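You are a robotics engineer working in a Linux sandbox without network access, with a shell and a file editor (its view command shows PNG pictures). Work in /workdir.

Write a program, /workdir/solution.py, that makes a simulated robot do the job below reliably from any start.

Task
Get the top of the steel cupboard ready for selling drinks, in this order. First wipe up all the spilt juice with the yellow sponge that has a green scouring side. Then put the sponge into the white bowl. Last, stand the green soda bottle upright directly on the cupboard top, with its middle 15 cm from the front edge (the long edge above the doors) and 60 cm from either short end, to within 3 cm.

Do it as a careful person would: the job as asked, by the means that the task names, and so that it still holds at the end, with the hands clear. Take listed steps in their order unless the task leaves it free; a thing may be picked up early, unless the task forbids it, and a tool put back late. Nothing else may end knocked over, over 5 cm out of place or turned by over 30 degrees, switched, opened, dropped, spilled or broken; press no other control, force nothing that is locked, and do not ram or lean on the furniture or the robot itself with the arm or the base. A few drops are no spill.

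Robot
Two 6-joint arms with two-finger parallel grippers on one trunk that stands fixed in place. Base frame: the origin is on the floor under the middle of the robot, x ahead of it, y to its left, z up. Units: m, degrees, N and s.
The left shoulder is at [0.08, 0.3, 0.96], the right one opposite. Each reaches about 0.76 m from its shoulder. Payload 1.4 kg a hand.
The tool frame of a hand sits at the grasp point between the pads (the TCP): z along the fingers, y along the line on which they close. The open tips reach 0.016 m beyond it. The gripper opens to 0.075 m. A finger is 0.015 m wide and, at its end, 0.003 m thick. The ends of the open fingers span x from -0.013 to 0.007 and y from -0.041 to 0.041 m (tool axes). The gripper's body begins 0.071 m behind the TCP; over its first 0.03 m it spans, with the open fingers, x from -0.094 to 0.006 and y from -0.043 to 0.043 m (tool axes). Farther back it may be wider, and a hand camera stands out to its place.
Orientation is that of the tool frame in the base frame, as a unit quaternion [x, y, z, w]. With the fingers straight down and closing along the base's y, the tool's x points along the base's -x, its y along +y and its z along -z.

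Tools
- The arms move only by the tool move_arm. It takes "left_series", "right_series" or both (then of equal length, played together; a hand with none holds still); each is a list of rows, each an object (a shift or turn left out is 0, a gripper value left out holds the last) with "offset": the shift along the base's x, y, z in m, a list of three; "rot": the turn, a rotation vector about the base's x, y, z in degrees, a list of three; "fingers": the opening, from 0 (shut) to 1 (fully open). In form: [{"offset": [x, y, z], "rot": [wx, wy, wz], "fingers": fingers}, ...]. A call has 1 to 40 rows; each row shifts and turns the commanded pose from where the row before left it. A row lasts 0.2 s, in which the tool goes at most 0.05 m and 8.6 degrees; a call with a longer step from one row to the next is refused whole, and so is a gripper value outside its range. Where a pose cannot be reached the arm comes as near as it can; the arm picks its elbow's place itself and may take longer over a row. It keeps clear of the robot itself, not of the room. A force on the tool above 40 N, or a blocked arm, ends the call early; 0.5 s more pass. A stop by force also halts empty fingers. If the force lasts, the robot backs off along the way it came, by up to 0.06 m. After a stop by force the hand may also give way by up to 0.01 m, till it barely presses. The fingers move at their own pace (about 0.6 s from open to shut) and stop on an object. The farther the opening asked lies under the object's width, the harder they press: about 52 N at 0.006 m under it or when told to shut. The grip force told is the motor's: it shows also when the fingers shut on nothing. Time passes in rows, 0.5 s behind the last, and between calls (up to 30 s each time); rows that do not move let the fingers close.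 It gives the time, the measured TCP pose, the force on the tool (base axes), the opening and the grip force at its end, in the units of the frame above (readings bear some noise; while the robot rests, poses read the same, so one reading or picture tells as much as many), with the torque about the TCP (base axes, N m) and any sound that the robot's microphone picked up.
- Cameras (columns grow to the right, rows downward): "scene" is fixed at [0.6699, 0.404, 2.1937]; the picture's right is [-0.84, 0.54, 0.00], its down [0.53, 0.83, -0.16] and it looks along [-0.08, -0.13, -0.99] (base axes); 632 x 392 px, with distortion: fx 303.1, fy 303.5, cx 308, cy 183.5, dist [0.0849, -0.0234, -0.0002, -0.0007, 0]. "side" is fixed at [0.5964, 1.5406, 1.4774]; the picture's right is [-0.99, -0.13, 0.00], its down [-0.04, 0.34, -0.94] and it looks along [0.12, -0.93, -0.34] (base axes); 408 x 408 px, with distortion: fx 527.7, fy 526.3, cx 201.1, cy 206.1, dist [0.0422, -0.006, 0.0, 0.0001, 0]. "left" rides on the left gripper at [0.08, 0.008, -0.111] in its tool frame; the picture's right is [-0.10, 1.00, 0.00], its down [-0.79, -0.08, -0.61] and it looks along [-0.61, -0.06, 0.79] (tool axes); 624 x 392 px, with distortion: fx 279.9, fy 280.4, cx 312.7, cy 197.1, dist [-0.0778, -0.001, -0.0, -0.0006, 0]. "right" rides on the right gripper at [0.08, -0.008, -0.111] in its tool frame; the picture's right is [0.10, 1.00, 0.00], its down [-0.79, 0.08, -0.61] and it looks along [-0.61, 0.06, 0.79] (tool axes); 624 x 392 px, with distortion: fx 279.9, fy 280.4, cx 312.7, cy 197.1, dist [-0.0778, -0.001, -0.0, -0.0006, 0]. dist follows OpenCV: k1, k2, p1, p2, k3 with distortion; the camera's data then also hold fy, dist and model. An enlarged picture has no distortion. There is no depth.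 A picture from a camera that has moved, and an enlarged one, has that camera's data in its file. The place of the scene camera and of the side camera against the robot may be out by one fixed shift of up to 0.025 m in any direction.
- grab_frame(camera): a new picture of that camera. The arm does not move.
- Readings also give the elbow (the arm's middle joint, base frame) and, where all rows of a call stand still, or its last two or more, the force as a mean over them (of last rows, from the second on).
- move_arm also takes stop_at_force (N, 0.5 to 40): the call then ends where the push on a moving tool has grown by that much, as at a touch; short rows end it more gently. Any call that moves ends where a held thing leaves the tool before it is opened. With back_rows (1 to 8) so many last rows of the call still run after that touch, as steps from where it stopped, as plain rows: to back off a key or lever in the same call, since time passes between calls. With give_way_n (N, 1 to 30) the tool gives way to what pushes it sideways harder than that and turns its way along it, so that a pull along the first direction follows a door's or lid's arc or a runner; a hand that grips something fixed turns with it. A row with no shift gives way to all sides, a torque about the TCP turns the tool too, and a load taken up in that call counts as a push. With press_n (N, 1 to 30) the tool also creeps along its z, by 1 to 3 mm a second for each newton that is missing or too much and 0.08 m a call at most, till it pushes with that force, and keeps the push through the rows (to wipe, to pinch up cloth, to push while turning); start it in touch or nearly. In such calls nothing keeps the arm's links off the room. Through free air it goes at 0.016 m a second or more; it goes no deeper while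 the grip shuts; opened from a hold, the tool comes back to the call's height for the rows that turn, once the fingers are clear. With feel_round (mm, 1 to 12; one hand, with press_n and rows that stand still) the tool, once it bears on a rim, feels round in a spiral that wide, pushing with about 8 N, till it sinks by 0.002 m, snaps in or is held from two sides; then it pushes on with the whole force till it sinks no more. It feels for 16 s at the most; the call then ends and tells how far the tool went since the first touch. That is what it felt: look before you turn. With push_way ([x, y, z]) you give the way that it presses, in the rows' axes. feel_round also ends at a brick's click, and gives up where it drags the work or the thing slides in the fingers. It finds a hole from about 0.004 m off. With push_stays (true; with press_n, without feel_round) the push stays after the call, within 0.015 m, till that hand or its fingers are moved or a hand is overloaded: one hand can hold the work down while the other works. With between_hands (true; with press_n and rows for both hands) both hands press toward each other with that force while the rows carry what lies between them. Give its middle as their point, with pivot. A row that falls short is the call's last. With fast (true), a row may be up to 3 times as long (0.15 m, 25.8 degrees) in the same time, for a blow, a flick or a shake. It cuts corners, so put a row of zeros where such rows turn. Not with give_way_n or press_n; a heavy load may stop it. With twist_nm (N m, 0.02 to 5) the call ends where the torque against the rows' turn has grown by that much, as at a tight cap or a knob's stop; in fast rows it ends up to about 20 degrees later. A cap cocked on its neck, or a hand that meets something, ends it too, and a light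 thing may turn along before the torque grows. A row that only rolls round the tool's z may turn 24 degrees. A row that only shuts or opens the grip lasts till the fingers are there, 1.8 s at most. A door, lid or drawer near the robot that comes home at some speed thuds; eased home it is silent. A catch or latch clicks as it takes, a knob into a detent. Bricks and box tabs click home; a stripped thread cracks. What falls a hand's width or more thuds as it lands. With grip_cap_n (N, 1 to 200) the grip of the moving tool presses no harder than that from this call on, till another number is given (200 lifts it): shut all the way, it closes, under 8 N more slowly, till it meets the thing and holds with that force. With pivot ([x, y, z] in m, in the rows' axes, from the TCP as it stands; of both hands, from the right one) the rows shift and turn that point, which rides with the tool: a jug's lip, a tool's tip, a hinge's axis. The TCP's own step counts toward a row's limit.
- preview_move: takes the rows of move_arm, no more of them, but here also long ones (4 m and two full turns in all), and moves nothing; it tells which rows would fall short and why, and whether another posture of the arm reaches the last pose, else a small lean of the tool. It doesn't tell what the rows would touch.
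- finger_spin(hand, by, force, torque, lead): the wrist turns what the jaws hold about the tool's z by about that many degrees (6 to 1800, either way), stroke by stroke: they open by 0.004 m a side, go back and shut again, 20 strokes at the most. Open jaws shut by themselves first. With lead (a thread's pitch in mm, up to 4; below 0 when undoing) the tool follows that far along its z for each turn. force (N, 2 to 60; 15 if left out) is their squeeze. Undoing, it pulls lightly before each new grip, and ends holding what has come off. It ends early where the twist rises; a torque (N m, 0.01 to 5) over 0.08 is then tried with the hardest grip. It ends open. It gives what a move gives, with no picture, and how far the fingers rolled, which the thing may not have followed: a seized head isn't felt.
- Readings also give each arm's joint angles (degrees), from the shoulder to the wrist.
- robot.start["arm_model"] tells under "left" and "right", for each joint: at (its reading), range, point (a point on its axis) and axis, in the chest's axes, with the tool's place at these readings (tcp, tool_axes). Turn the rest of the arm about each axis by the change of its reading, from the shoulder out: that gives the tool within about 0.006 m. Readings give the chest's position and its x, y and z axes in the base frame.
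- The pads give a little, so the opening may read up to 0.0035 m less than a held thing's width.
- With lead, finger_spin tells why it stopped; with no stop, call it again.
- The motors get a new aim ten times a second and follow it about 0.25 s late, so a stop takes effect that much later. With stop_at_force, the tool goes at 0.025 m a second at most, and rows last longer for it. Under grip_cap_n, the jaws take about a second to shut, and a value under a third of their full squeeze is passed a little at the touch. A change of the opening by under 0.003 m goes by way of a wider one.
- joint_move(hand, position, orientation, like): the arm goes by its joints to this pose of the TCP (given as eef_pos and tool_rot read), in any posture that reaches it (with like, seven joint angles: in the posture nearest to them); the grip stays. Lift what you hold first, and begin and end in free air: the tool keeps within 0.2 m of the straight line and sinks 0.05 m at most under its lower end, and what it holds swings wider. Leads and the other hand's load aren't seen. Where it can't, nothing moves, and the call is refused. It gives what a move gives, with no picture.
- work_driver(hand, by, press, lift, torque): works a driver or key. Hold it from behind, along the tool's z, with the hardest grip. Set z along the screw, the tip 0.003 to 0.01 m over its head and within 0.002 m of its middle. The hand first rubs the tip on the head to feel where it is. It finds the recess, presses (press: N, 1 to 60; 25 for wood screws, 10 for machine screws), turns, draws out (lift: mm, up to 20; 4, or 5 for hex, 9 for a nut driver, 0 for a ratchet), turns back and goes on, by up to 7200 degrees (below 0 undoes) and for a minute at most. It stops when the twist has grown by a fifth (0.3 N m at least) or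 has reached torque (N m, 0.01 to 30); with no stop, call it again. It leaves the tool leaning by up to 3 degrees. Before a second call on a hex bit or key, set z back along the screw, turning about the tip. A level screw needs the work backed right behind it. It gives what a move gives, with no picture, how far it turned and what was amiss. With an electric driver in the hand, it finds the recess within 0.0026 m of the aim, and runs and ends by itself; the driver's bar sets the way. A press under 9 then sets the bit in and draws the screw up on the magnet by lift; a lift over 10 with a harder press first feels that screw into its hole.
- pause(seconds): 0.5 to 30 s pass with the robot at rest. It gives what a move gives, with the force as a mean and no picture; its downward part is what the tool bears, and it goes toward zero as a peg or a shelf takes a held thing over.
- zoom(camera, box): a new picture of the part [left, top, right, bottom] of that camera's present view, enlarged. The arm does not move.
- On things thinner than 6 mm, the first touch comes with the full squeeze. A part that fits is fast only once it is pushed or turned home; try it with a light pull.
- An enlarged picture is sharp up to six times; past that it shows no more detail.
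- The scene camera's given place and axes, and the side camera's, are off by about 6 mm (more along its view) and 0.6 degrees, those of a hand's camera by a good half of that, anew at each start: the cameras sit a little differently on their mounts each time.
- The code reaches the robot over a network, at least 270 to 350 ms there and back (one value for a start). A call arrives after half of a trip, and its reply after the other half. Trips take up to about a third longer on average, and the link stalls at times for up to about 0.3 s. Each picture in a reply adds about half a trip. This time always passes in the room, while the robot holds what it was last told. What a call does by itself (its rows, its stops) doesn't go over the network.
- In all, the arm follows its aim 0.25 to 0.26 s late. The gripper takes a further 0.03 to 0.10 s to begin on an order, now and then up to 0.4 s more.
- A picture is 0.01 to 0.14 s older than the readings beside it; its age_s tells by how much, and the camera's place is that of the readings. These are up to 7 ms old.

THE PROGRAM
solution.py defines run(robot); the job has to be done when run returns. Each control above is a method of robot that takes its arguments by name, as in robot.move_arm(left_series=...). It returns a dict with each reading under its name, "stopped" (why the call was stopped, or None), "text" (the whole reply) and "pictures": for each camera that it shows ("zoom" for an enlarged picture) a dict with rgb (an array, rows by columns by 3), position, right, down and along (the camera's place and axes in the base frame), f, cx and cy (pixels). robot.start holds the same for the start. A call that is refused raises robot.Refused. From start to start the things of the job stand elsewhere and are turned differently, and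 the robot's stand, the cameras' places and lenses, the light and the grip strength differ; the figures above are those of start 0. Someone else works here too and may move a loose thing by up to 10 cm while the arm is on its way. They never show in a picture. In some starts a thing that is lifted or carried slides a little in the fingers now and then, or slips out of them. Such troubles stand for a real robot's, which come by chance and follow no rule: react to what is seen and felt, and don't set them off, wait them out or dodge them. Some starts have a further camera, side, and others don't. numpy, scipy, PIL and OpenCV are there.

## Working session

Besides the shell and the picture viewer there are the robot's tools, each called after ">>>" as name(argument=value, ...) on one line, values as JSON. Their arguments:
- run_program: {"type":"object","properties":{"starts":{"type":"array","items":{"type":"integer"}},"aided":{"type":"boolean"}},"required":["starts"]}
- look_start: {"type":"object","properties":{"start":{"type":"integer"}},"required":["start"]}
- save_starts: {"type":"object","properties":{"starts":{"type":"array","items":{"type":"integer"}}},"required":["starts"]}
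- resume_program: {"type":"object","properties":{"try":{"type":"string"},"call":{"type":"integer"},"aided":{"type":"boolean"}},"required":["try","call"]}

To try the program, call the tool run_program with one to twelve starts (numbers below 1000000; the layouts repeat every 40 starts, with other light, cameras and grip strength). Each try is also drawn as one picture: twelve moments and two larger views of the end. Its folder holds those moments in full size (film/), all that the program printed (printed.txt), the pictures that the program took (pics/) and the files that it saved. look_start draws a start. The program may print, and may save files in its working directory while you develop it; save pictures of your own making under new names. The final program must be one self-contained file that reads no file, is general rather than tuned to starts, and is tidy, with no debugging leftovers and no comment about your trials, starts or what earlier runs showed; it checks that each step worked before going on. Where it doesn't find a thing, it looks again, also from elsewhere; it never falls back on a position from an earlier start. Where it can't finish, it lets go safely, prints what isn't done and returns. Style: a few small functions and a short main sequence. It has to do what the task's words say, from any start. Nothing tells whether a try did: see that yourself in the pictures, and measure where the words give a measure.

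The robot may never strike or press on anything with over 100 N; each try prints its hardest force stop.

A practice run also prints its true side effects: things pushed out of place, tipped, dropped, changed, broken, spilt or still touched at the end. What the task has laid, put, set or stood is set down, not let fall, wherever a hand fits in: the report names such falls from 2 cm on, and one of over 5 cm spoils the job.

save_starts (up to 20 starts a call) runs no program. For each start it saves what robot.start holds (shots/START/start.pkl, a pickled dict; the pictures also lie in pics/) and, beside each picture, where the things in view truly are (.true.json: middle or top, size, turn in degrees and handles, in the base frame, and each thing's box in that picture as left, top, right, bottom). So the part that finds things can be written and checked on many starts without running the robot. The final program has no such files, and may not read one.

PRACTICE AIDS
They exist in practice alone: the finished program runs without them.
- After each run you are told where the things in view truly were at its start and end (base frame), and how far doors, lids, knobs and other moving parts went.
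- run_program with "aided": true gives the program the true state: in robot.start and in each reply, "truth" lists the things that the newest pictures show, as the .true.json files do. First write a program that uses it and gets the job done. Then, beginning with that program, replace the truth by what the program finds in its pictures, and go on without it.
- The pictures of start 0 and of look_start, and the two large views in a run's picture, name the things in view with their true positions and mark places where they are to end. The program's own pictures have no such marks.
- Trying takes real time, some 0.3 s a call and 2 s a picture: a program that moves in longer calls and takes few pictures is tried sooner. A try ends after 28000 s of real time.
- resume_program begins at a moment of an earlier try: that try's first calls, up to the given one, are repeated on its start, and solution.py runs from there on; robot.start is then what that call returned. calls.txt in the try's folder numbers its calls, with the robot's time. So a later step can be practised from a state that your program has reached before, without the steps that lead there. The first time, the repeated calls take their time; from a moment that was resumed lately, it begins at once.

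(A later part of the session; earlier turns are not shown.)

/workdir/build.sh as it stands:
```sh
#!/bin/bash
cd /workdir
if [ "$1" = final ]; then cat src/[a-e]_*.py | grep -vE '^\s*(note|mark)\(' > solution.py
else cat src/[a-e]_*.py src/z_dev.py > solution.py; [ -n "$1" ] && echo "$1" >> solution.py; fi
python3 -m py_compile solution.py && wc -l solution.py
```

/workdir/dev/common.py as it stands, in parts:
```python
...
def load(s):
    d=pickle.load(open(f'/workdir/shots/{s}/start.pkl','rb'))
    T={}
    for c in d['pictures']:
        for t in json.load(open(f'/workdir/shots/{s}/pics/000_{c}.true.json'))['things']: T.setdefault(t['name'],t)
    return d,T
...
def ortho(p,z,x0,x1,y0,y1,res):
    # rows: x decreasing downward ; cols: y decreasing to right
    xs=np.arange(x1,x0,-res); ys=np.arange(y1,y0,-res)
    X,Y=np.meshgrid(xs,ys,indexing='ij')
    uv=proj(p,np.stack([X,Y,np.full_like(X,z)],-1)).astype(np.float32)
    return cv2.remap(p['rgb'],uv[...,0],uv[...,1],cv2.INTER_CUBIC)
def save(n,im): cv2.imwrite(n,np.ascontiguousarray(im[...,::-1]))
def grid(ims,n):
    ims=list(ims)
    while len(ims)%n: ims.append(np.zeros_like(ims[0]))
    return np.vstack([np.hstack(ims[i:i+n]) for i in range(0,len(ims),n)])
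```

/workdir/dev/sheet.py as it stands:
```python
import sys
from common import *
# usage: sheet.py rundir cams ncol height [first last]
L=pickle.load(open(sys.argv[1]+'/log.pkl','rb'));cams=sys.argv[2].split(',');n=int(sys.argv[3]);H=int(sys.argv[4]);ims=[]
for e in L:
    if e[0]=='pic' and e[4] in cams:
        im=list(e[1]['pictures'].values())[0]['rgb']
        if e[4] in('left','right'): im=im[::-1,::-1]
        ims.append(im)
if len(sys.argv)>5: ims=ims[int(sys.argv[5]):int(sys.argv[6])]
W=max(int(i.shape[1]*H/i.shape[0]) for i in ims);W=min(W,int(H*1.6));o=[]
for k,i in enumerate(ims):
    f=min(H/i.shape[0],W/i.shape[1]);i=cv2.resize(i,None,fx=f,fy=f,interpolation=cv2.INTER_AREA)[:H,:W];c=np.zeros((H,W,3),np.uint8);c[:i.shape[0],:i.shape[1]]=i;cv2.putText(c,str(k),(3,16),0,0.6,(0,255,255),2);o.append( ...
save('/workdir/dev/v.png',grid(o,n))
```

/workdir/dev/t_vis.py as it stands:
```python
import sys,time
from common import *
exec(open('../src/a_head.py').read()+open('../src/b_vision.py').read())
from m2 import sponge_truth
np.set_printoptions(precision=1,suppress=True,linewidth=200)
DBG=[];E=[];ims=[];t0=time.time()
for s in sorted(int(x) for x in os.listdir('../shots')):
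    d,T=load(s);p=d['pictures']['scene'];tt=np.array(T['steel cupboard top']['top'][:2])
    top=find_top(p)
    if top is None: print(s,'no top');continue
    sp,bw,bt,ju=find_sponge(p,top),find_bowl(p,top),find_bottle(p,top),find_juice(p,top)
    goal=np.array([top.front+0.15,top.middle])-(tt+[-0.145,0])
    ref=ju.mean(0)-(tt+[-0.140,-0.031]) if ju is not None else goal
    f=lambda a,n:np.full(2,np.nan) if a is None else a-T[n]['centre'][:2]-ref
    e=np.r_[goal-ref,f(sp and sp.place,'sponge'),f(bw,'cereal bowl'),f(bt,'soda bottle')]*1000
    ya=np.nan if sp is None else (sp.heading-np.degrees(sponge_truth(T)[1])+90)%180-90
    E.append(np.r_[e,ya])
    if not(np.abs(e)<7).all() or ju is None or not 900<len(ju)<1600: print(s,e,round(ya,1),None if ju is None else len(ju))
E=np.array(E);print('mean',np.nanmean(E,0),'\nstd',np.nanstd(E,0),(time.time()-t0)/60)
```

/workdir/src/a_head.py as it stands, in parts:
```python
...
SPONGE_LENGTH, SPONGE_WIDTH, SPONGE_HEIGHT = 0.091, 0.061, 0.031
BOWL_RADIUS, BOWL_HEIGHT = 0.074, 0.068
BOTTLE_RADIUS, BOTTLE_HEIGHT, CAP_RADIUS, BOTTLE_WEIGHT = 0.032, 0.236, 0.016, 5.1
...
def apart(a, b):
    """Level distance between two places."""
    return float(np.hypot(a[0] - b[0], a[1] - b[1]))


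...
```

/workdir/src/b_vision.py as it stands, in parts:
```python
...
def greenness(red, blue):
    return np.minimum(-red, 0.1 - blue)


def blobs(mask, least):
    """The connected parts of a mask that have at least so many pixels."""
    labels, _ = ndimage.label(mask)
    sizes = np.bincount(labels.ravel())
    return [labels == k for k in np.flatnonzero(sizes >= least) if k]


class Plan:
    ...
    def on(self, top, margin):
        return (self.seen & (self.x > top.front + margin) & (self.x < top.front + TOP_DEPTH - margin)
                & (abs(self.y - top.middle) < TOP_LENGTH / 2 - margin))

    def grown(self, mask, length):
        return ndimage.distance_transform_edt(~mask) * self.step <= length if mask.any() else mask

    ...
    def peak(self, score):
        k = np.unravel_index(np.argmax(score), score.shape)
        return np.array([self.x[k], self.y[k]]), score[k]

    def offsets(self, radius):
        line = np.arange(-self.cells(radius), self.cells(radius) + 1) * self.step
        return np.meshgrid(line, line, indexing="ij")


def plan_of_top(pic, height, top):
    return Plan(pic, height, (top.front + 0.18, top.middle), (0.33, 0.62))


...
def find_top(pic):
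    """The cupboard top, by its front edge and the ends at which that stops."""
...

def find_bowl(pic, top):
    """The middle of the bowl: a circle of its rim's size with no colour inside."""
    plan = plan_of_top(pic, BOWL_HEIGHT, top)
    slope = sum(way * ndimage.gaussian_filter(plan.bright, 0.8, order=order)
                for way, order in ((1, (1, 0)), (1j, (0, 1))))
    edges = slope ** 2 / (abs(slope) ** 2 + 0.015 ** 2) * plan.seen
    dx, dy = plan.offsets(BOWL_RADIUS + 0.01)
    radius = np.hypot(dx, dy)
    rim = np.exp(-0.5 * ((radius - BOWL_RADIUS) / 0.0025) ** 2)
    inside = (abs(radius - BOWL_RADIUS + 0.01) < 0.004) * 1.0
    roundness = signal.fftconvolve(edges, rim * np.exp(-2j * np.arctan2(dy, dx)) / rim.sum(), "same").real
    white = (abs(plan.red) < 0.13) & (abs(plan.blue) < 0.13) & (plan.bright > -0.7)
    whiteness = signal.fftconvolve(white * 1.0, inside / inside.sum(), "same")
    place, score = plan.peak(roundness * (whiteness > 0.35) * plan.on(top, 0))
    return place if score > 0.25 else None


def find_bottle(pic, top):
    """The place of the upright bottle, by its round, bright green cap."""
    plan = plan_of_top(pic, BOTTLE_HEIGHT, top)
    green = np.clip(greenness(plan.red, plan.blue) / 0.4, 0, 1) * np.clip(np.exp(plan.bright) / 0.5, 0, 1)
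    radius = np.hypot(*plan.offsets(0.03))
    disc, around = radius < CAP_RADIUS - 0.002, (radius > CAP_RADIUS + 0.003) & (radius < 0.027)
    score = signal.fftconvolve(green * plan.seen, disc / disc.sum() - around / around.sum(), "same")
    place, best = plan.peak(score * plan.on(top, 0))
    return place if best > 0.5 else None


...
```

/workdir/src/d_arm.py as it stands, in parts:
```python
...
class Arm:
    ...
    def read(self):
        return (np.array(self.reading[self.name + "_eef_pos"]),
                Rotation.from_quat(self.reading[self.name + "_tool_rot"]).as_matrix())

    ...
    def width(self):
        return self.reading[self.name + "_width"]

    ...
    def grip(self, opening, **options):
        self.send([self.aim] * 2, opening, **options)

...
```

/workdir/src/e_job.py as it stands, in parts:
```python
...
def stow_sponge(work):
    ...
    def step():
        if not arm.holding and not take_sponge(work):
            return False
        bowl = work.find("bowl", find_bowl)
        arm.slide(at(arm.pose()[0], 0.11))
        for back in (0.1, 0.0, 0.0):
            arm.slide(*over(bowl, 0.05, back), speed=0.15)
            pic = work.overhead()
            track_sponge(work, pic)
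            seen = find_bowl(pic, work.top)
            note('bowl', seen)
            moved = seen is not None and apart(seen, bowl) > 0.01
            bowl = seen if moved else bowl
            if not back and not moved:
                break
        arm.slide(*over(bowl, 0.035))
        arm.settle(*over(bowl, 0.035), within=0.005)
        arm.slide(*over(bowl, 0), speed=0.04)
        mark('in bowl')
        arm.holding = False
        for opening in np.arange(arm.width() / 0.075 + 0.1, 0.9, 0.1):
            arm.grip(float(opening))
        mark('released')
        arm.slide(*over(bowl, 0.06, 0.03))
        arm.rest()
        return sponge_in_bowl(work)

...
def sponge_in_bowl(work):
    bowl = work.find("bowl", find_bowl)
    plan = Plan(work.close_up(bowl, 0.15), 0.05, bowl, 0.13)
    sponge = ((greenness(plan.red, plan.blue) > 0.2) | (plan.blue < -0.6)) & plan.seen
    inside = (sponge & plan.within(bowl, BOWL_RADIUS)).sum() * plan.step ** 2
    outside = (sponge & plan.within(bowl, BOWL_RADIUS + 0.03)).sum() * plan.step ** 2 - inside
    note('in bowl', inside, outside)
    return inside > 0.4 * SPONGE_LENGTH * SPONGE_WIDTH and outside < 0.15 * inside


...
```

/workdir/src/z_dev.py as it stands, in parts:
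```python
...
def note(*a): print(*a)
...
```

```bash
cd /workdir && cut -c1-200 runs/009_start8/out.txt; grep -v '^  move' runs/009_start0/out.txt | cut -c1-170
```

```text
MARK start t 0.0 call 0 sponge [0.603, 0.264, 0.916] yaw 10 | soda b [0.62, -0.15, 1.02] foot 0.904 | cereal [0.809, 0.237, 0.934]
  move left rows 5 load 0.0 at [0.3785 0.3032 0.9666] err [0.5 0.1 1.3] dq [ 0.   0.2 -0.6  0.5 -0.   0. ] w 0.0752
  move left rows 11 load 0.0 at [0.3301 0.3492 1.031 ] err [ 0.1 -0.8  1. ] dq [-0.3 -0.  -0.2  0.2 -0.2 -0.1] w 0.0752
  move right rows 5 load 0.0 at [ 0.3769 -0.3012  0.9671] err [ 0.  -0.6  2.7] dq [-0.1 -0.  -0.6  0.6  0.   0. ] w 0.0751
  move right rows 11 load 0.0 at [ 0.3303 -0.3504  1.0297] err [ 0.3 -0.4 -0.3] dq [ 0.1  0.   0.1 -0.1  0.2 -0.3] w 0.0751
found cupboard top Top(front=np.float64(0.4991435500187913), middle=np.float64(0.11400000000000075))
found juice (array([0.6563, 0.0785]), 1233)
found bowl [0.8191 0.248 ]
found sponge Sponge(place=array([0.6077, 0.277 ]), heading=9.865806579589844)
  move left rows 13 load 0.0 at [0.5599 0.2666 0.9956] err [ 1.5 -1.9  0.6] dq [-0.1  0.5 -0.9  0.6  0.2 -0. ] w 0.0752
fit [ 7.5 16.8 -3.7  0.4 -0.1  1.2] n 24 med 0.24
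  aligned [ 7.5 16.8 -3.7] [ 0.4 -0.1  1.2]
  move left rows 4 load 0.0 at [0.5685 0.2713 0.9631] err [-1.8  0.8 -1.9] dq [-0.  -0.2  0.5 -0.2 -0.3 -0. ] w 0.0752
fit [ 0.6  0.1 -0.2  0.  -0.1 -0. ] n 19 med 0.19
  aligned [ 8.1 16.9 -3.9] [ 0.4 -0.2  1.1]
  move left rows 8 load 0.0 at [0.5844 0.273  0.9228] err [-1.6 -0.3 -2.2] dq [-0.2  0.1  0.1  0.3 -0.5 -0.1] w 0.0752
MARK before grip t 22.6 call 13 sponge [0.603, 0.264, 0.916] yaw 10 | soda b [0.62, -0.15, 1.02] foot 0.904 | cereal [0.809, 0.237, 0.934]
  move left rows 6 load 0.0 at [0.5851 0.2747 0.9564] err [-1.2  1.2 -1.1] dq [ 0.1  0.1 -0.2  0.6  0.1  0.1] w 0.0406
MARK lifted t 28.2 call 15 sponge [0.605, 0.262, 0.946] yaw 11 | soda b [0.62, -0.15, 1.02] foot 0.904 | cereal [0.809, 0.237, 0.934]
  move left rows 2 load 0 at [0.586  0.2743 0.9559] err [ 0.9 -0.4  0.9] dq [-0.1 -0.  -0.  -0.3 -0.1  0. ] w 0.0406
  move left rows 7 load 0 at [0.6358 0.172  0.9542] err [-1.3  1.6 -0.8] dq [ 0.1 -0.1  0.2  0.3  0.   0.1] w 0.0406
track -8 -3 width 55
  move left rows 4 load 0 at [0.6366 0.1768 0.9278] err [-1.8  2.1 -0.2] dq [ 0.1 -0.4  0.6 -0.  -0.2 -0. ] w 0.0406
  move left rows 4 load -2.0 at [0.6378 0.1734 0.9241] err [-0.6 -1.3 -0.9] dq [-0.1  0.2 -0.2  0.4 -0.   0. ] w 0.0407
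MARK pressing t 37.0 call 21 sponge [0.665, 0.15, 0.917] yaw 161 | soda b [0.62, -0.15, 1.02] foot 0.904 | cereal [0.809, 0.237, 0.934]
  move left rows 17 load -2.0 at [0.5892 0.0463 0.9232] err [ 1.1  7.  -1.8] dq [ 0.4  0.1 -0.1  0.8 -0.9  0.2] w 0.0407
MARK stroke t 41.4 call 22 sponge [0.618, 0.027, 0.917] yaw 162 | soda b [0.62, -0.15, 1.02] foot 0.904 | cereal [0.809, 0.237, 0.934]
  move left rows 6 load -2.0 at [0.6223 0.03   0.9236] err [-1.8  4.1 -1.4] dq [ 0.1  0.6 -1.7  2.7 -0.4  0. ] w 0.0407
MARK stroke t 43.5 call 23 sponge [0.649, 0.006, 0.916] yaw 161 | soda b [0.62, -0.15, 1.02] foot 0.904 | cereal [0.809, 0.237, 0.934]
  move left rows 13 load -2.0 at [0.6629 0.1274 0.9238] err [-1.1 -5.8 -1.2] dq [-0.4  0.3 -0.2 -0.   0.4 -0.2] w 0.0407
MARK stroke t 47.0 call 24 sponge [0.69, 0.099, 0.917] yaw 160 | soda b [0.62, -0.15, 1.02] foot 0.904 | cereal [0.809, 0.237, 0.934]
  move left rows 6 load -2.0 at [0.6295 0.1463 0.9245] err [ 1.6 -0.3 -0.5] dq [ 0.1  0.2  0.  -0.6  0.1 -0.1] w 0.0407
MARK stroke t 49.1 call 25 sponge [0.658, 0.119, 0.917] yaw 161 | soda b [0.62, -0.15, 1.02] foot 0.904 | cereal [0.809, 0.237, 0.934]
  move left rows 6 load 0 at [0.6296 0.148  0.9529] err [ 0.1  1.7 -2.1] dq [ 0.1  0.5 -0.7  0.9 -0.1  0.3] w 0.0406
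  move left rows 10 load 0 at [0.5839 0.3167 0.9515] err [-0.3 -0.3 -3.5] dq [-0.1  0.5 -0.3  0.5 -0.1  0. ] w 0.0406
left over 0
found bowl [0.8191 0.248 ]
  move left rows 6 load 0 at [0.5818 0.319  1.0071] err [-2.1  2.3 -2.9] dq [ 0.2 -0.1  0.5  0.1 -0.1 -0.2] w 0.0406
  move left rows 8 load 0 at [0.6908 0.2562 1.0148] err [-0.7 -0.6 -1.2] dq [-0.1  0.1 -0.3  0.7 -0.   0.1] w 0.0406
track 1 -3 width 55
bowl [0.8151 0.246 ]
  move left rows 13 load 0 at [0.7678 0.2533 1.0008] err [ -1.4   1.9 -15.2] dq [ 0.2 -1.1  4.6 -2.1  0.1 -0. ] w 0.0406
track 1 -4 width 56
bowl [0.7951 0.274 ]
  move left rows 4 load 0 at [0.7506 0.2768 1.0098] err [-1.6  1.3 -2.9] dq [ 0.1 -0.5  1.1 -0.1  0.2  0.1] w 0.0406
track 0 -1 width 55
bowl [0.8211 0.25  ]
  move left rows 4 load 0 at [0.7772 0.2517 0.9925] err [ 1.  -1.2 -8.5] dq [-0.1  1.8 -2.3  1.3 -0.2 -0.1] w 0.0406
  move left rows 3 load 0 at [0.7757 0.2541 1.0005] err [-0.5  1.2 -0.5] dq [ 0.1 -0.1  0.   0.2  0.3  0.1] w 0.0406
  move left rows 8 load 0 at [0.7886 0.2505 0.9661] err [ 1.4 -1.7  0.1] dq [-0.1 -0.2  0.9 -1.3 -0.  -0.2] w 0.0406
MARK in bowl t 73.8 call 39 sponge [0.819, 0.242, 0.964] yaw 1 | soda b [0.62, -0.15, 1.02] foot 0.904 | cereal [0.809, 0.237, 0.934]
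MARK released t 78.8 call 42 sponge [0.82, 0.24, 0.96] yaw 176 | soda b [0.62, -0.15, 1.02] foot 0.904 | cereal [0.806, 0.237, 0.934]
  move left rows 6 load 0 at [0.7594 0.2543 1.0255] err [-3.8  0.5 -0.5] dq [ 0.  -1.3  2.  -0.   0.1 -0. ] w 0.0634
  move left rows 22 load 0 at [0.3278 0.3561 1.0258] err [-3.1 -1.3 -0.3] dq [-0.2 -0.4  0.3  0.5 -0.2 -0.3] w 0.0634
found bowl [0.8171 0.248 ]
in bowl 0.0 0.0
  move left rows 12 load 0 at [0.3607 0.2565 1.1249] err [-0.2 -0.9 -1.2] dq [-0.2  0.3 -0.2  0.3 -0.1 -0.1] w 0.0634
  move left rows 12 load 0 at [0.3288 0.3567 1.0268] err [-2.1 -0.7  0.7] dq [-0.2 -0.3 -0.   0.5 -0.2 -0.1] w 0.0634
  move left rows 12 load 0 at [0.3611 0.2572 1.1241] err [ 0.2 -0.2 -2. ] dq [-0.2  0.2  0.2 -0.  -0.3 -0.1] w 0.0634
  move left rows 12 load 0 at [0.3309 0.3567 1.0246] err [-0.  -0.7 -1.5] dq [-0.4 -0.1  0.4 -0.3 -0.4 -0.2] w 0.0634
  move right rows 12 load 0.0 at [ 0.3614 -0.2486  1.13  ] err [1.4 1.4 0. ] dq [ 0.1  0.7 -0.8  0.5 -0.1  0.1] w 0.0751
  move right rows 12 load 0.0 at [ 0.3297 -0.35    1.0305] err [-0.3  0.   0.5] dq [ 0.2 -0.3  0.1 -0.1  0.4  0.2] w 0.0751
  move right rows 12 load 0.0 at [ 0.3609 -0.2495  1.1281] err [ 0.9  0.5 -1.9] dq [ 0.1  0.3  0.1 -0.1  0.   0.1] w 0.0751
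  move right rows 12 load 0.0 at [ 0.3294 -0.3499  1.0313] err [-0.6  0.1  1.3] dq [ 0.1 -0.1 -0.2  0.3  0.2  0.4] w 0.0751
Not done: putting the sponge into the bowl; standing the bottle at its place (I cannot find the sponge).
MARK end t 118.7 call 61 sponge [0.348, 0.349, 1.002] yaw 0 | soda b [0.62, -0.15, 1.02] foot 0.904 | cereal [0.807, 0.237, 0.934]
MARK start t 0.0 call 0 sponge [0.548, 0.253, 0.916] yaw 89 | soda b [0.57, -0.15, 1.02] foot 0.904 | cereal [0.725, 0.216, 0.934]
found cupboard top Top(front=np.float64(0.453113785211852), middle=np.float64(0.07000000000000073))
found juice (array([0.6097, 0.0414]), 1378)
found bowl [0.7371 0.19  ]
found sponge Sponge(place=array([0.5551, 0.227 ]), heading=90.0)
fit [  4.5 -23.6 -10.2   3.    1.4   2. ] n 24 med 0.17
  aligned [  4.5 -23.6 -10.2] [3.  1.4 2. ]
turn 65.0 from -40.88731066581137 to [0.5551 0.226 ]
fit [ 3.1 -4.   1.2 -0.4  0.8 -0.3] n 21 med 0.4
  aligned [  7.6 -27.5  -9. ] [2.7 2.2 1.7]
found sponge Sponge(place=array([0.55  , 0.2315]), heading=150.94539642333984)
fit [-0.9  3.4 -2.3  2.1  2.2  1.4] n 21 med 0.21
  aligned [  6.7 -24.1 -11.3] [2.1 2.2 1.4]
fit [ 1.9 -2.2 -0.6  0.2  0.6 -0.1] n 16 med 0.31
  aligned [  8.7 -26.4 -11.9] [2.2 2.8 1.2]
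MARK before grip t 49.4 call 28 sponge [0.543, 0.257, 0.916] yaw 150 | soda b [0.57, -0.15, 1.02] foot 0.904 | cereal [0.725, 0.216, 0.934]
MARK lifted t 54.5 call 30 sponge [0.542, 0.256, 0.949] yaw 150 | soda b [0.57, -0.15, 1.02] foot 0.904 | cereal [0.725, 0.216, 0.934]
track -12 1 width 53
MARK pressing t 64.8 call 36 sponge [0.619, 0.16, 0.916] yaw 154 | soda b [0.57, -0.15, 1.02] foot 0.904 | cereal [0.725, 0.216, 0.934]
MARK stroke t 69.3 call 37 sponge [0.557, 0.033, 0.917] yaw 154 | soda b [0.57, -0.15, 1.02] foot 0.904 | cereal [0.725, 0.216, 0.934]
MARK stroke t 71.5 call 38 sponge [0.592, 0.012, 0.916] yaw 153 | soda b [0.57, -0.15, 1.02] foot 0.904 | cereal [0.725, 0.216, 0.934]
MARK stroke t 75.2 call 39 sponge [0.642, 0.109, 0.916] yaw 153 | soda b [0.57, -0.15, 1.02] foot 0.904 | cereal [0.725, 0.216, 0.934]
MARK stroke t 77.2 call 40 sponge [0.608, 0.133, 0.916] yaw 154 | soda b [0.57, -0.15, 1.02] foot 0.904 | cereal [0.725, 0.216, 0.934]
left over 0
found bowl [0.7371 0.192 ]
track 0 -1 width 55
bowl [0.7371 0.188 ]
track 0 -2 width 56
bowl [0.7251 0.186 ]
track -2 1 width 55
bowl [0.7131 0.186 ]
MARK in bowl t 100.1 call 54 sponge [0.716, 0.209, 0.956] yaw 170 | soda b [0.57, -0.15, 1.02] foot 0.904 | cereal [0.725, 0.216, 0.934]
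MARK released t 103.5 call 56 sponge [0.716, 0.211, 0.958] yaw 171 | soda b [0.57, -0.15, 1.02] foot 0.904 | cereal [0.721, 0.217, 0.934]
found bowl [0.7331 0.194 ]
in bowl 0.0 0.0
Not done: putting the sponge into the bowl; standing the bottle at its place (I cannot find the sponge).
MARK end t 140.4 call 75 sponge [0.346, 0.35, 1.011] yaw 179 | soda b [0.57, -0.15, 1.02] foot 0.904 | cereal [0.721, 0.217, 0.934]
```

```bash
cd /workdir/dev && cat > t_bowl.py <<'EOF'
import sys,pickle
from common import grid,save,ortho
exec(''.join(open('../src/'+f).read() for f in('a_head.py','b_vision.py')))
ims=[]
for run in sys.argv[1:]:
    L=pickle.load(open('../runs/'+run+'/log.pkl','rb'));P=[e for e in L if e[0]=='pic' and e[4]=='scene']
    top=find_top(P[0][1]['pictures']['scene']);b0=find_bowl(P[0][1]['pictures']['scene'],top)
    for e in P:
        p=list(e[1]['pictures'].values())[0]
        if 'zoom' in e[1]['pictures']: ims.append(cv2.resize(p['rgb'],(300,300)));continue
        if apart(e[3]['left_eef_pos'],b0)<0.15:
            b=find_bowl(p,top);im=ortho(p,0.968,b0[0]-0.15,b0[0]+0.15,b0[1]-0.15,b0[1]+0.15,0.001)[:300,:300].copy()
            if b is not None: cv2.circle(im,(int(150-1000*(b[1]-b0[1])),int(150-1000*(b[0]-b0[0]))),74,(255,0,0))
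            ims.append(im)
save('v.png',grid(ims,5))
EOF
python3 t_bowl.py 009_start8 009_start0
```

```text
(no output)
```

View /workdir/dev/v.png

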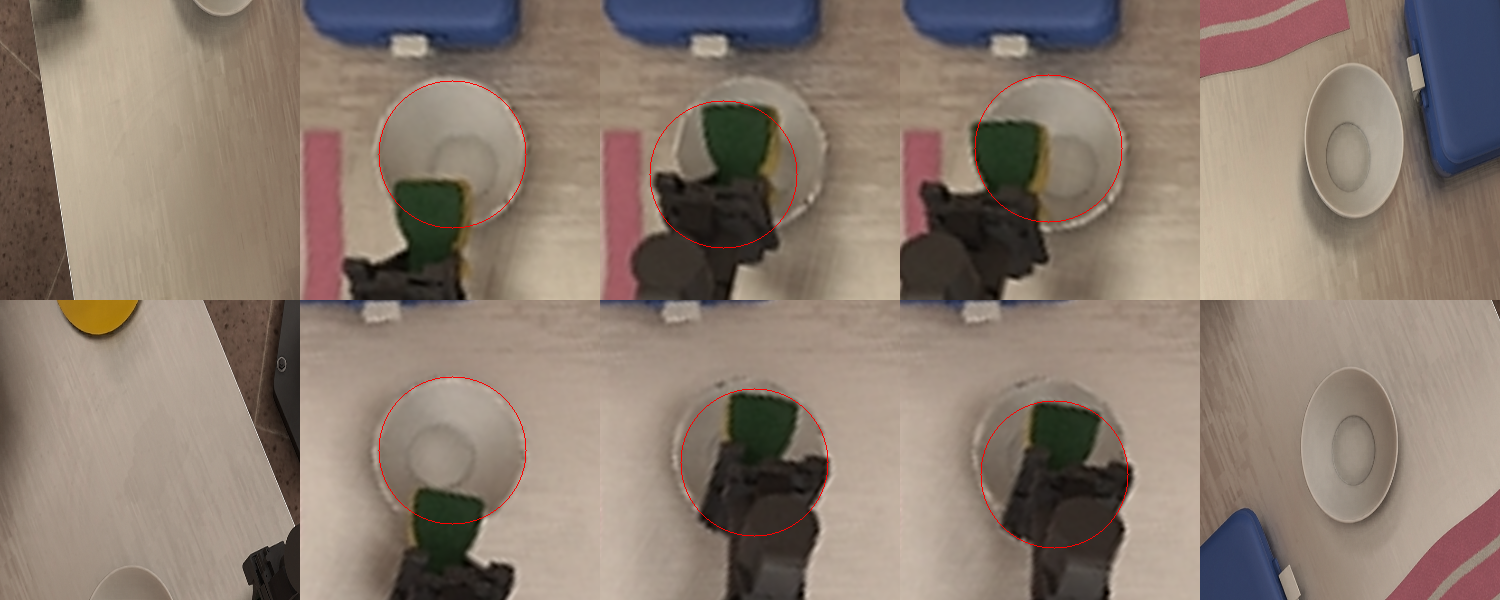

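```bash
cd /workdir && python3 - <<'EOF'
s=open('src/b_vision.py').read()
i=s.index('def find_bowl');j=s.index('def find_bottle')
s=s[:i]+'''def find_bowl(pic, top):
    """The middle of the bowl: a circle of its rim's size, white inside where nothing hides it."""
    def mean_over(layer, weights):
        return signal.fftconvolve(layer, weights / abs(weights).sum(), "same").real

    plan = plan_of_top(pic, BOWL_HEIGHT, top)
    hiding = ndimage.binary_opening(sponge_colours(plan) | (plan.bright < -0.8), iterations=2)
    clear = plan.seen & ~plan.grown(hiding, 0.009)
    slope = sum(way * ndimage.gaussian_filter(plan.bright, 0.8, order=order)
                for way, order in ((1, (1, 0)), (1j, (0, 1))))
    edges = slope ** 2 / (abs(slope) ** 2 + 0.015 ** 2) * clear
    dx, dy = plan.offsets(BOWL_RADIUS + 0.01)
    rim = np.exp(-0.5 * ((np.hypot(dx, dy) - BOWL_RADIUS) / 0.0025) ** 2)
    inside = (abs(np.hypot(dx, dy) - BOWL_RADIUS + 0.01) < 0.004) * 1.0
    roundness = mean_over(edges, rim * np.exp(-2j * np.arctan2(dy, dx))) / np.maximum(mean_over(clear * 1.0, rim), 0.7)
    coloured = clear & ((abs(plan.red) > 0.13) | (abs(plan.blue) > 0.13))
    place, score = plan.peak(roundness * (mean_over(coloured * 1.0, inside) < 0.5) * plan.on(top, 0))
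    note('bowl score', round(score, 2))
    return place if score > 0.25 else None


'''+s[j:]
s=s.replace('''def blobs(''','''def sponge_colours(plan):
    return (greenness(plan.red, plan.blue) > 0.2) | (plan.blue < -0.55)


def blobs(''')
open('src/b_vision.py','w').write(s)
s=open('src/a_head.py').read()
s=s.replace("0.074, 0.068","0.075, 0.068")
open('src/a_head.py','w').write(s)
s=open('src/e_job.py').read()
s=s.replace("np.arange(arm.width() / 0.075 + 0.1, 0.9, 0.1)","(0.7, 0.85, 1.0)").replace("arm.grip(float(opening))","arm.grip(opening)")
s=s.replace("sponge = ((greenness(plan.red, plan.blue) > 0.2) | (plan.blue < -0.6)) & plan.seen","sponge = sponge_colours(plan) & plan.seen")
open('src/e_job.py','w').write(s)
for f in ('t_vis.py','t_bowl.py'):
    s=open('dev/'+f).read();open('dev/'+f,'w').write("SC=[];note=lambda *a:SC.append(a[1])\n"+s+"\nprint(np.sort(SC)[:8])\n")
EOF
cd dev; python3 t_vis.py; python3 t_bowl.py 009_start8 009_start0; cd ..; ./build.sh "SNAP=('in bowl','released','before grip','lifted','over','unloaded','open')"
```

```text
13 [-3.3 -1.8  0.5  3.6  7.7  0.2 -2.3 -3.8] 0.3 1388
35 [-1.7 -2.3  nan  nan  4.3  0.7 -4.7 -0.3] nan 1372
1049 [-1.7 -1.5  1.3  4.8  4.3 -4.5  1.3 -7.5] -0.1 1362
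1054 [-3.7 -0.7  nan  nan  1.3  3.3 -2.7 -0.7] nan 1207
1055 [   0.1 -234.6    0.8   -0.3    1.1    0.4    1.1    1.4] -0.4 1286
mean [-1.2 -3.8  0.1  1.8  3.1  0.4 -0.5 -0.8  0. ] 
std [ 1.3 30.1  1.4  1.4  1.8  2.1  2.3  2.6  0.8] 0.5140490055084228
[0.6 0.6 0.6 0.6 0.6 0.6 0.6 0.6]
[0.42 0.52 0.52 0.57 0.59 0.67 0.68 0.76]
948 solution.py
```

View /workdir/dev/v.png

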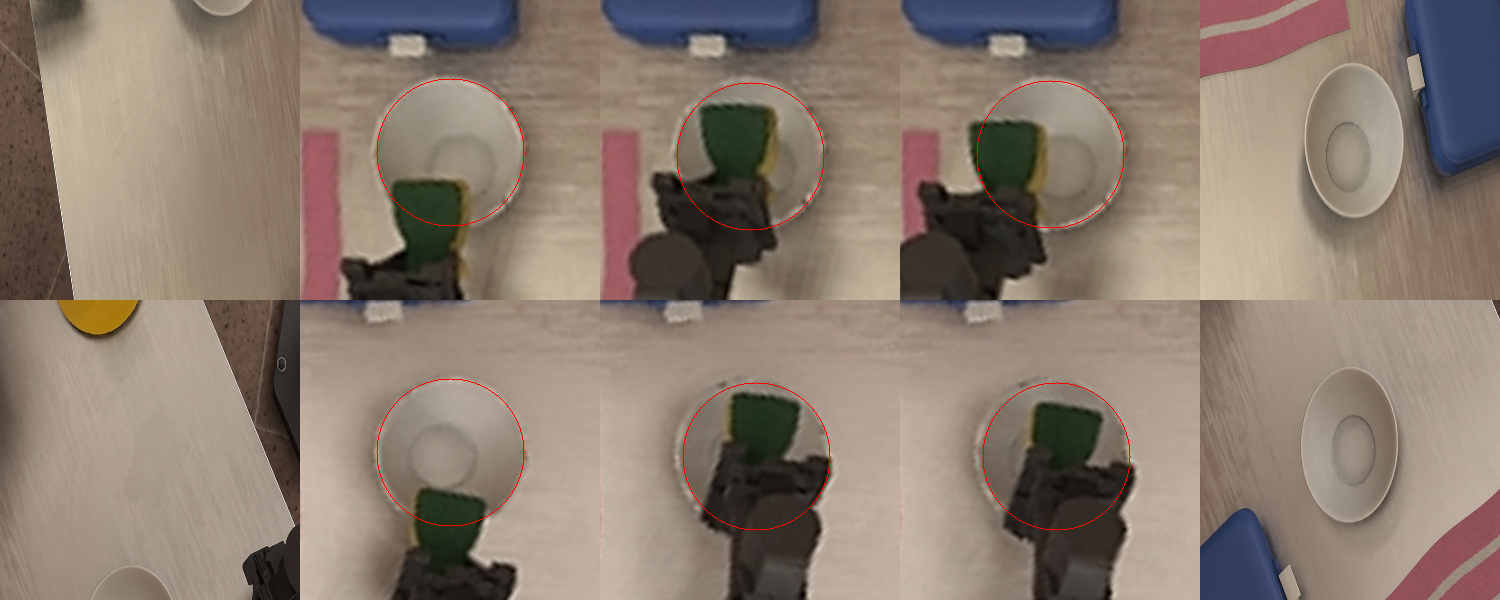

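```bash
cd /workdir && sed -i 's/apart(seen, bowl) > 0.01$/apart(seen, bowl) > 0.013/' src/e_job.py && ./build.sh "SNAP=('in bowl','released','before grip','lifted','over','unloaded','open')"
```

```text
948 solution.py
```

>>> run_program(starts=[8,0], aided=true)

```text
start 8: the program ran to its end; ended at 348 s after 172 calls; force stops 0; side effects: none; picture: runs/010_start8/film.png
truly, at the start (base frame, m): sponge middle [0.603, 0.264, 0.916]; cereal bowl middle [0.809, 0.237, 0.934], turned 52.0 degrees; soda bottle middle [0.62, -0.15, 1.02], turned 0.0 degrees; steel cupboard top top [0.792, 0.1, 0.9], turned -90.0 degrees; plastic plate middle [0.62, -0.15, 0.906], turned 0.0 degrees; lid middle [0.62, -0.15, 1.132], turned 0.0 degrees; dish cloth middle [0.701, 0.519, 0.901]; left steel cupboard sliding door middle [0.542, 0.366, 0.528], slid to 0.0 (shut 0.0, open 0.44); urn tap lever middle [0.753, -0.28, 1.073], turned to 0.0 degrees (shut 0.0, open 60.0); right steel cupboard sliding door middle [0.564, -0.166, 0.528], slid to 0.0 (shut 0.0, open 0.44); urn heat dial middle [0.8, -0.22, 0.951], turned to 180.0 degrees (shut 180.0, open 0.0)
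truly, at the end (base frame, m): sponge middle [0.813, 0.238, 0.943]; cereal bowl middle [0.803, 0.238, 0.934], turned 43.0 degrees; soda bottle middle [0.594, -0.138, 1.023], turned 3.0 degrees; steel cupboard top top [0.792, 0.1, 0.9], turned -90.0 degrees; lid middle [0.609, -0.148, 1.133], turned 3.0 degrees; plastic plate middle [0.621, -0.151, 0.906], turned 0.0 degrees; urn tap lever middle [0.753, -0.28, 1.073], turned to 0.0 degrees (shut 0.0, open 60.0); dish cloth middle [0.701, 0.519, 0.901]
truly, parts that move: left steel cupboard sliding door slides from 0 (shut) to 440 (open) mm: 0 at the start, 0 to 0 on the way, 0 at the end; urn tap lever turns from 0 (shut) to 60 (open) degrees: 0 at the start, 0 to 0 on the way, 0 at the end; right steel cupboard sliding door slides from 0 (shut) to 440 (open) mm: 0 at the start, 0 to 0 on the way, 0 at the end; urn heat dial turns from 180 (shut) to 0 (open) degrees: 180 at the start, 180 to 180 on the way, 180 at the end; lunch box clip turns from 0 (shut) to 95 (open) degrees: 0 at the start, 0 to 0 on the way, 0 at the end; lunch box lid turns from 0 (shut) to 105 (open) degrees: -0 at the start, -0 to -0 on the way, -0 at the end; spray bottle trigger turns from 0 (shut) to 20 (open) degrees: -0 at the start, -0 to -0 on the way, -0 at the end
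Trying again: the left arm stopped: stopped in row 7 (left hand): the arm was blocked; the commanded pose is now the measured one
Trying again: the left arm stopped: stopped in row 4 (left hand): the arm was blocked; the commanded pose is now the measured one
Trying again: the left arm stopped: stopped in row 5 (left hand): the arm was blocked; the commanded pose is now the measured one
Trying again: the left arm stopped: stopped in row 5 (left hand): the arm was blocked; the commanded pose is now the measured one
Trying again: the left arm stopped: stopped in row 6 (left hand): the arm was blocked; the commanded pose is now the measured one
Trying again: the left arm stopped: stopped in row 6 (left hand): the arm was blocked; the commanded pose is now the measured one
Not done: standing the bottle at its place (it did not work in several attempts).

start 0: the program ran to its end; ended at 272 s after 143 calls; force stops 0; side effects: none; picture: runs/010_start0/film.png
truly, at the start (base frame, m): sponge middle [0.548, 0.253, 0.916]; cereal bowl middle [0.725, 0.216, 0.934], turned -179.0 degrees; soda bottle middle [0.57, -0.15, 1.02], turned 0.0 degrees; steel cupboard top top [0.742, 0.1, 0.9], turned -90.0 degrees; plastic plate middle [0.57, -0.15, 0.906], turned 0.0 degrees; dish cloth middle [0.651, 0.519, 0.901]; lid middle [0.57, -0.15, 1.132], turned 0.0 degrees; urn tap lever middle [0.703, -0.28, 1.073], turned to 0.0 degrees (shut 0.0, open 60.0); urn heat dial middle [0.75, -0.22, 0.951], turned to 180.0 degrees (shut 180.0, open 0.0); left steel cupboard sliding door middle [0.492, 0.366, 0.528], slid to 0.0 (shut 0.0, open 0.44); right steel cupboard sliding door middle [0.514, -0.166, 0.528], slid to 0.0 (shut 0.0, open 0.44)
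truly, at the end (base frame, m): sponge middle [0.753, 0.205, 0.953]; cereal bowl middle [0.725, 0.216, 0.934], turned -179.0 degrees; soda bottle middle [0.554, -0.156, 1.02], turned -1.0 degrees; steel cupboard top top [0.742, 0.1, 0.9], turned -90.0 degrees; lid middle [0.554, -0.156, 1.132], turned -1.0 degrees; plastic plate middle [0.57, -0.15, 0.906], turned 0.0 degrees; urn tap lever middle [0.703, -0.28, 1.073], turned to 0.0 degrees (shut 0.0, open 60.0); dish cloth middle [0.651, 0.519, 0.901]; urn heat dial middle [0.75, -0.22, 0.951], turned to 180.0 degrees (shut 180.0, open 0.0)
truly, parts that move: urn tap lever turns from 0 (shut) to 60 (open) degrees: 0 at the start, 0 to 0 on the way, 0 at the end; urn heat dial turns from 180 (shut) to 0 (open) degrees: 180 at the start, 180 to 180 on the way, 180 at the end; left steel cupboard sliding door slides from 0 (shut) to 440 (open) mm: 0 at the start, 0 to 0 on the way, 0 at the end; right steel cupboard sliding door slides from 0 (shut) to 440 (open) mm: 0 at the start, 0 to 0 on the way, 0 at the end; lunch box clip turns from 0 (shut) to 95 (open) degrees: 0 at the start, 0 to 0 on the way, 0 at the end; lunch box lid turns from 0 (shut) to 105 (open) degrees: -0 at the start, -0 to -0 on the way, -0 at the end
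Trying again: the thing is not where it was
Trying again: the thing is not where it was
Trying again: the thing is not where it was
Trying again: the thing is not where it was
Trying again: the right arm stopped: stopped in row 6 (right hand): the arm was blocked; the commanded pose is now the measured one
Trying again: the thing is not where it was
Trying again: the thing is not where it was
Trying again: the thing is not where it was
Trying again: the thing is not where it was
Not done: standing the bottle at its place (it did not work in several attempts).
```

```bash
cd /workdir && sed -n '/MARK in bowl/,$p' runs/010_start8/out.txt | head -36 | cut -c1-230; echo; sed -n '/found sponge/,$p' runs/010_start0/out.txt | grep -v '^  move'| cut -c1-200 | head -70; cd dev; python3 sheet.py ../runs/010_start8 side 5 300 0 10
```

```text
MARK in bowl t 75.5 call 40 sponge [0.817, 0.24, 0.957] yaw 178 | soda b [0.62, -0.15, 1.02] foot 0.904 | cereal [0.809, 0.237, 0.934]
MARK released t 81.8 call 44 sponge [0.813, 0.238, 0.943] yaw 174 | soda b [0.62, -0.15, 1.02] foot 0.904 | cereal [0.803, 0.238, 0.934]
  move left rows 6 load 0 at [0.7603 0.2514 1.0325] err [-1.   1.3  6.5] dq [ 0.1 -0.7  0.2  0.   0.1  0. ] w 0.0748
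  move left rows 23 load 0 at [0.324  0.3566 1.0258] err [-1.9  0.2 -0.1] dq [-0.2 -0.2  0.   0.4 -0.5 -0.1] w 0.0748
bowl score 0.64
found bowl [0.8091 0.246 ]
in bowl 0.006624 0.0
found bottle [ 0.6211 -0.142 ]
bottle off [ -28. -256.]
  move left rows 22 load 0 at [ 0.5362 -0.0716  1.0409] err [3.  1.1 0.9] dq [ 0.3  0.3 -0.6  0.4  0.1  0.1] w 0.0748
fit [13.4 -1.4  8.4  2.6  3.9  1.6] n 26 med 0.45
  aligned [9.3 5.  4.3] [2.6 3.9 1.6]
  move left rows 5 load 0 at [ 0.5732 -0.1037  1.0268] err [ 0.7 -0.   1.8] dq [ 0.1 -0.1 -0.5  0.7  0.2  0. ] w 0.0748
fit [-1.1  1.5 -2.3 -0.5 -0.3  0.1] n 26 med 0.37
  aligned [8.1 6.6 2. ] [2.1 3.6 1.7]
  move left rows 5 load 0 at [ 0.5894 -0.1157  1.0259] err [1.3 0.3 0.9] dq [ 0.1  0.1 -0.4  0.4  0.1  0.2] w 0.0748
  move left rows 9 load 0 at [ 0.6286 -0.1483  1.0259] err [ 1.2 -1.4  0.9] dq [-0.   0.5 -1.   0.5  0.  -0.1] w 0.0748
MARK before grip t 105.5 call 56 sponge [0.813, 0.238, 0.943] yaw 174 | soda b [0.62, -0.15, 1.02] foot 0.904 | cereal [0.803, 0.238, 0.934]
MARK gripped t 108.3 call 58 sponge [0.813, 0.238, 0.943] yaw 174 | soda b [0.62, -0.15, 1.02] foot 0.904 | cereal [0.803, 0.238, 0.934]
  move left rows 7 load 4.6 at [ 0.6301 -0.1474  1.0313] err [ 2.7 -0.5  1.3] dq [ 0.1  0.6 -0.6 -0.9 -0.1  0.2] w 0.0595
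!! {'stopped': 'stopped in row 7 (left hand): the arm was blocked; the commanded pose is now the measured one', 't': 113.4, "left joints allow a turn about the tool's z of": [110.0, -110.0], 'stops so far': 1, 'stopped in row 7 (l
Trying again: the left arm stopped: stopped in row 7 (left hand): the arm was blocked; the commanded pose is now the measured one
  move left rows 8 load 0 at [ 0.6266 -0.1473  1.0284] err [ 0.5 -0.  -0.6] dq [-0.  -0.1  1.1 -2.  -0.2 -0. ] w 0.0591
  move left rows 8 load 0 at [ 0.5745 -0.1072  1.0705] err [ 2.4 -3.1 20.3] dq [-0.1 -0.2 -0.6 -3.2 -0.   0.1] w 0.075
  move left rows 23 load 0 at [0.3371 0.3549 1.0581] err [-1.  -1.7 26.1] dq [ 0.5 -3.3 -2.2  0.7  1.3 -0.2] w 0.075
found bottle [ 0.6091 -0.136 ]
bottle off [ -40. -250.]
  move left rows 22 load 0 at [ 0.5242 -0.0695  1.0638] err [ 2.8 -3.2 23.8] dq [-0.2 -0.5 -0.6 -3.4 -0.5  0.1] w 0.075
fit [ 2.4 -0.1  3.2  2.5  4.4  0.2] n 27 med 0.43
  aligned [10.6  6.5  5.2] [2.5 4.4 0.2]
  move left rows 6 load 0 at [ 0.5634 -0.0976  1.0514] err [ 2.8 -0.2 26.4] dq [ 0.2 -0.8 -0.5 -3.4  0.3  0.3] w 0.075
  move left rows 5 load 0 at [ 0.5589 -0.0972  1.0278] err [-1.7  0.2  2.8] dq [-0.2 -0.3  0.8 -1.3 -0.4 -0. ] w 0.075
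  move left rows 2 load 0 at [ 0.5623 -0.0989  1.0328] err [ 1.7 -1.5  7.8] dq [ 0.  -0.  -0.7 -0.4  0.2 -0.1] w 0.075
  move left rows 3 load 0 at [ 0.5608 -0.0965  1.0232] err [ 0.2  0.9 -1.8] dq [-0.   0.1  0.3 -0.4 -0.4  0. ] w 0.075
fit [-3.4  0.4 -2.9 -0.5 -0.8 -1. ] n 26 med 0.33
  aligned [7.2 6.9 2.3] [ 2.1  3.6 -0.8]

found sponge Sponge(place=array([0.5551, 0.227 ]), heading=90.0)
bowl score 0.66
fit [  4.9 -23.8 -10.3   3.1   1.3   2.2] n 24 med 0.23
  aligned [  4.9 -23.8 -10.3] [3.1 1.3 2.2]
turn 65.0 from -40.887325954410734 to [0.5551 0.226 ]
fit [ 2.8 -3.6  1.4 -0.6  0.8 -0.5] n 21 med 0.32
  aligned [  7.6 -27.4  -8.9] [2.5 2.2 1.6]
found sponge Sponge(place=array([0.5491, 0.2307]), heading=150.75117111206055)
fit [-1.1  3.1 -2.1  2.   2.3  1.7] n 21 med 0.22
  aligned [  6.5 -24.3 -11. ] [2.  2.3 1.7]
Trying again: the thing is not where it was
found sponge Sponge(place=array([0.5491, 0.231 ]), heading=150.6422462463379)
fit [ 0.1  0.2 -0.4  2.1  2.3  1.5] n 20 med 0.22
  aligned [  6.7 -24.1 -11.3] [2.1 2.3 1.5]
Trying again: the thing is not where it was
found sponge Sponge(place=array([0.5493, 0.2312]), heading=150.2551155090332)
fit [0.4 0.6 0.5 2.1 2.4 1.4] n 24 med 0.25
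  aligned [  7.1 -23.5 -10.8] [2.1 2.4 1.4]
Trying again: the thing is not where it was
found sponge Sponge(place=array([0.5492, 0.2312]), heading=149.93141555786133)
fit [-0.2  0.5 -0.2  2.   2.4  1.3] n 24 med 0.18
  aligned [  6.9 -23.  -11. ] [2.  2.4 1.3]
fit [ 1.3 -0.5 -0.7  0.3  0.3  0.1] n 14 med 0.31
  aligned [  8.2 -23.5 -11.7] [2.2 2.7 1.4]
MARK before grip t 88.2 call 53 sponge [0.542, 0.256, 0.916] yaw 149 | soda b [0.57, -0.15, 1.02] foot 0.904 | cereal [0.725, 0.216, 0.934]
MARK lifted t 94.2 call 56 sponge [0.545, 0.254, 0.951] yaw 150 | soda b [0.57, -0.15, 1.02] foot 0.904 | cereal [0.725, 0.216, 0.934]
bowl score 0.66
bowl score 0.66
track -15 0 width 51
MARK pressing t 105.0 call 63 sponge [0.622, 0.157, 0.917] yaw 155 | soda b [0.57, -0.15, 1.02] foot 0.904 | cereal [0.725, 0.216, 0.934]
MARK stroke t 109.4 call 64 sponge [0.563, 0.034, 0.917] yaw 155 | soda b [0.57, -0.15, 1.02] foot 0.904 | cereal [0.725, 0.216, 0.934]
MARK stroke t 111.5 call 65 sponge [0.596, 0.009, 0.917] yaw 154 | soda b [0.57, -0.15, 1.02] foot 0.904 | cereal [0.725, 0.216, 0.934]
MARK stroke t 115.1 call 66 sponge [0.645, 0.102, 0.917] yaw 153 | soda b [0.57, -0.15, 1.02] foot 0.904 | cereal [0.725, 0.216, 0.934]
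MARK stroke t 117.2 call 67 sponge [0.612, 0.128, 0.917] yaw 154 | soda b [0.57, -0.15, 1.02] foot 0.904 | cereal [0.725, 0.216, 0.934]
left over 0
bowl score 0.66
found bowl [0.7371 0.192 ]
track 1 -4 width 52
bowl score 0.48
bowl [0.7351 0.192 ]
track -19 6 width 51
bowl score 0.61
bowl [0.7271 0.186 ]
MARK in bowl t 136.5 call 78 sponge [0.758, 0.203, 0.964] yaw 170 | soda b [0.57, -0.15, 1.02] foot 0.904 | cereal [0.728, 0.215, 0.937] tilt 5
MARK released t 145.9 call 82 sponge [0.753, 0.205, 0.953] yaw 164 | soda b [0.57, -0.15, 1.02] foot 0.904 | cereal [0.725, 0.216, 0.934]
bowl score 0.71
found bowl [0.7371 0.192 ]
in bowl 0.0059039999999999995 6.000000000000016e-05
found bottle [ 0.5771 -0.178 ]
bottle off [ -26. -248.]
fit [ 32.6 -15.9 -17.7   0.8  10.3  -3.7] n 22 med 0.38
Trying again: the thing is not where it was
found bottle [ 0.5771 -0.178 ]
bottle off [ -26. -248.]
fit [ 31.6 -15.5 -18.    1.2  10.5  -3.6] n 24 med 0.32
  aligned [  8.1 -29.3 -18. ] [ 1.2 10.5 -3.6]
fit [ 5.1  3.3 -5.2  0.2 -0.5  0.2] n 24 med 0.41
  aligned [ 13.3 -26.  -23.2] [ 1.5 10.  -3.4]
fit [ 0.6 -0.2  1.5 -0.3  0.1  0.5] n 26 med 0.41
  aligned [ 13.9 -26.3 -21.7] [ 1.1 10.1 -3. ]
MARK before grip t 190.2 call 107 sponge [0.753, 0.205, 0.953] yaw 164 | soda b [0.57, -0.15, 1.02] foot 0.904 | cereal [0.725, 0.216, 0.934]
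MARK gripped t 192.3 call 109 sponge [0.753, 0.205, 0.953] yaw 164 | soda b [0.571, -0.153, 1.021] tilt 1 foot 0.903 | cereal [0.725, 0.216, 0.934]
!! {'stopped': 'stopped in row 6 (right hand): the arm was blocked; the commanded pose is now the measured one', 't': 197.2, "right joints allow a turn about the tool's z of": [120.0, -110.0], 'stops 
Trying again: the right arm stopped: stopped in row 6 (right hand): the arm was blocked; the commanded pose is now the measured one
found bottle [ 0.5611 -0.184 ]
bottle off [ -42. -254.]
Trying again: the thing is not where it was
found bottle [ 0.5611 -0.184 ]
bottle off [ -42. -254.]
Trying again: the thing is not where it was
```

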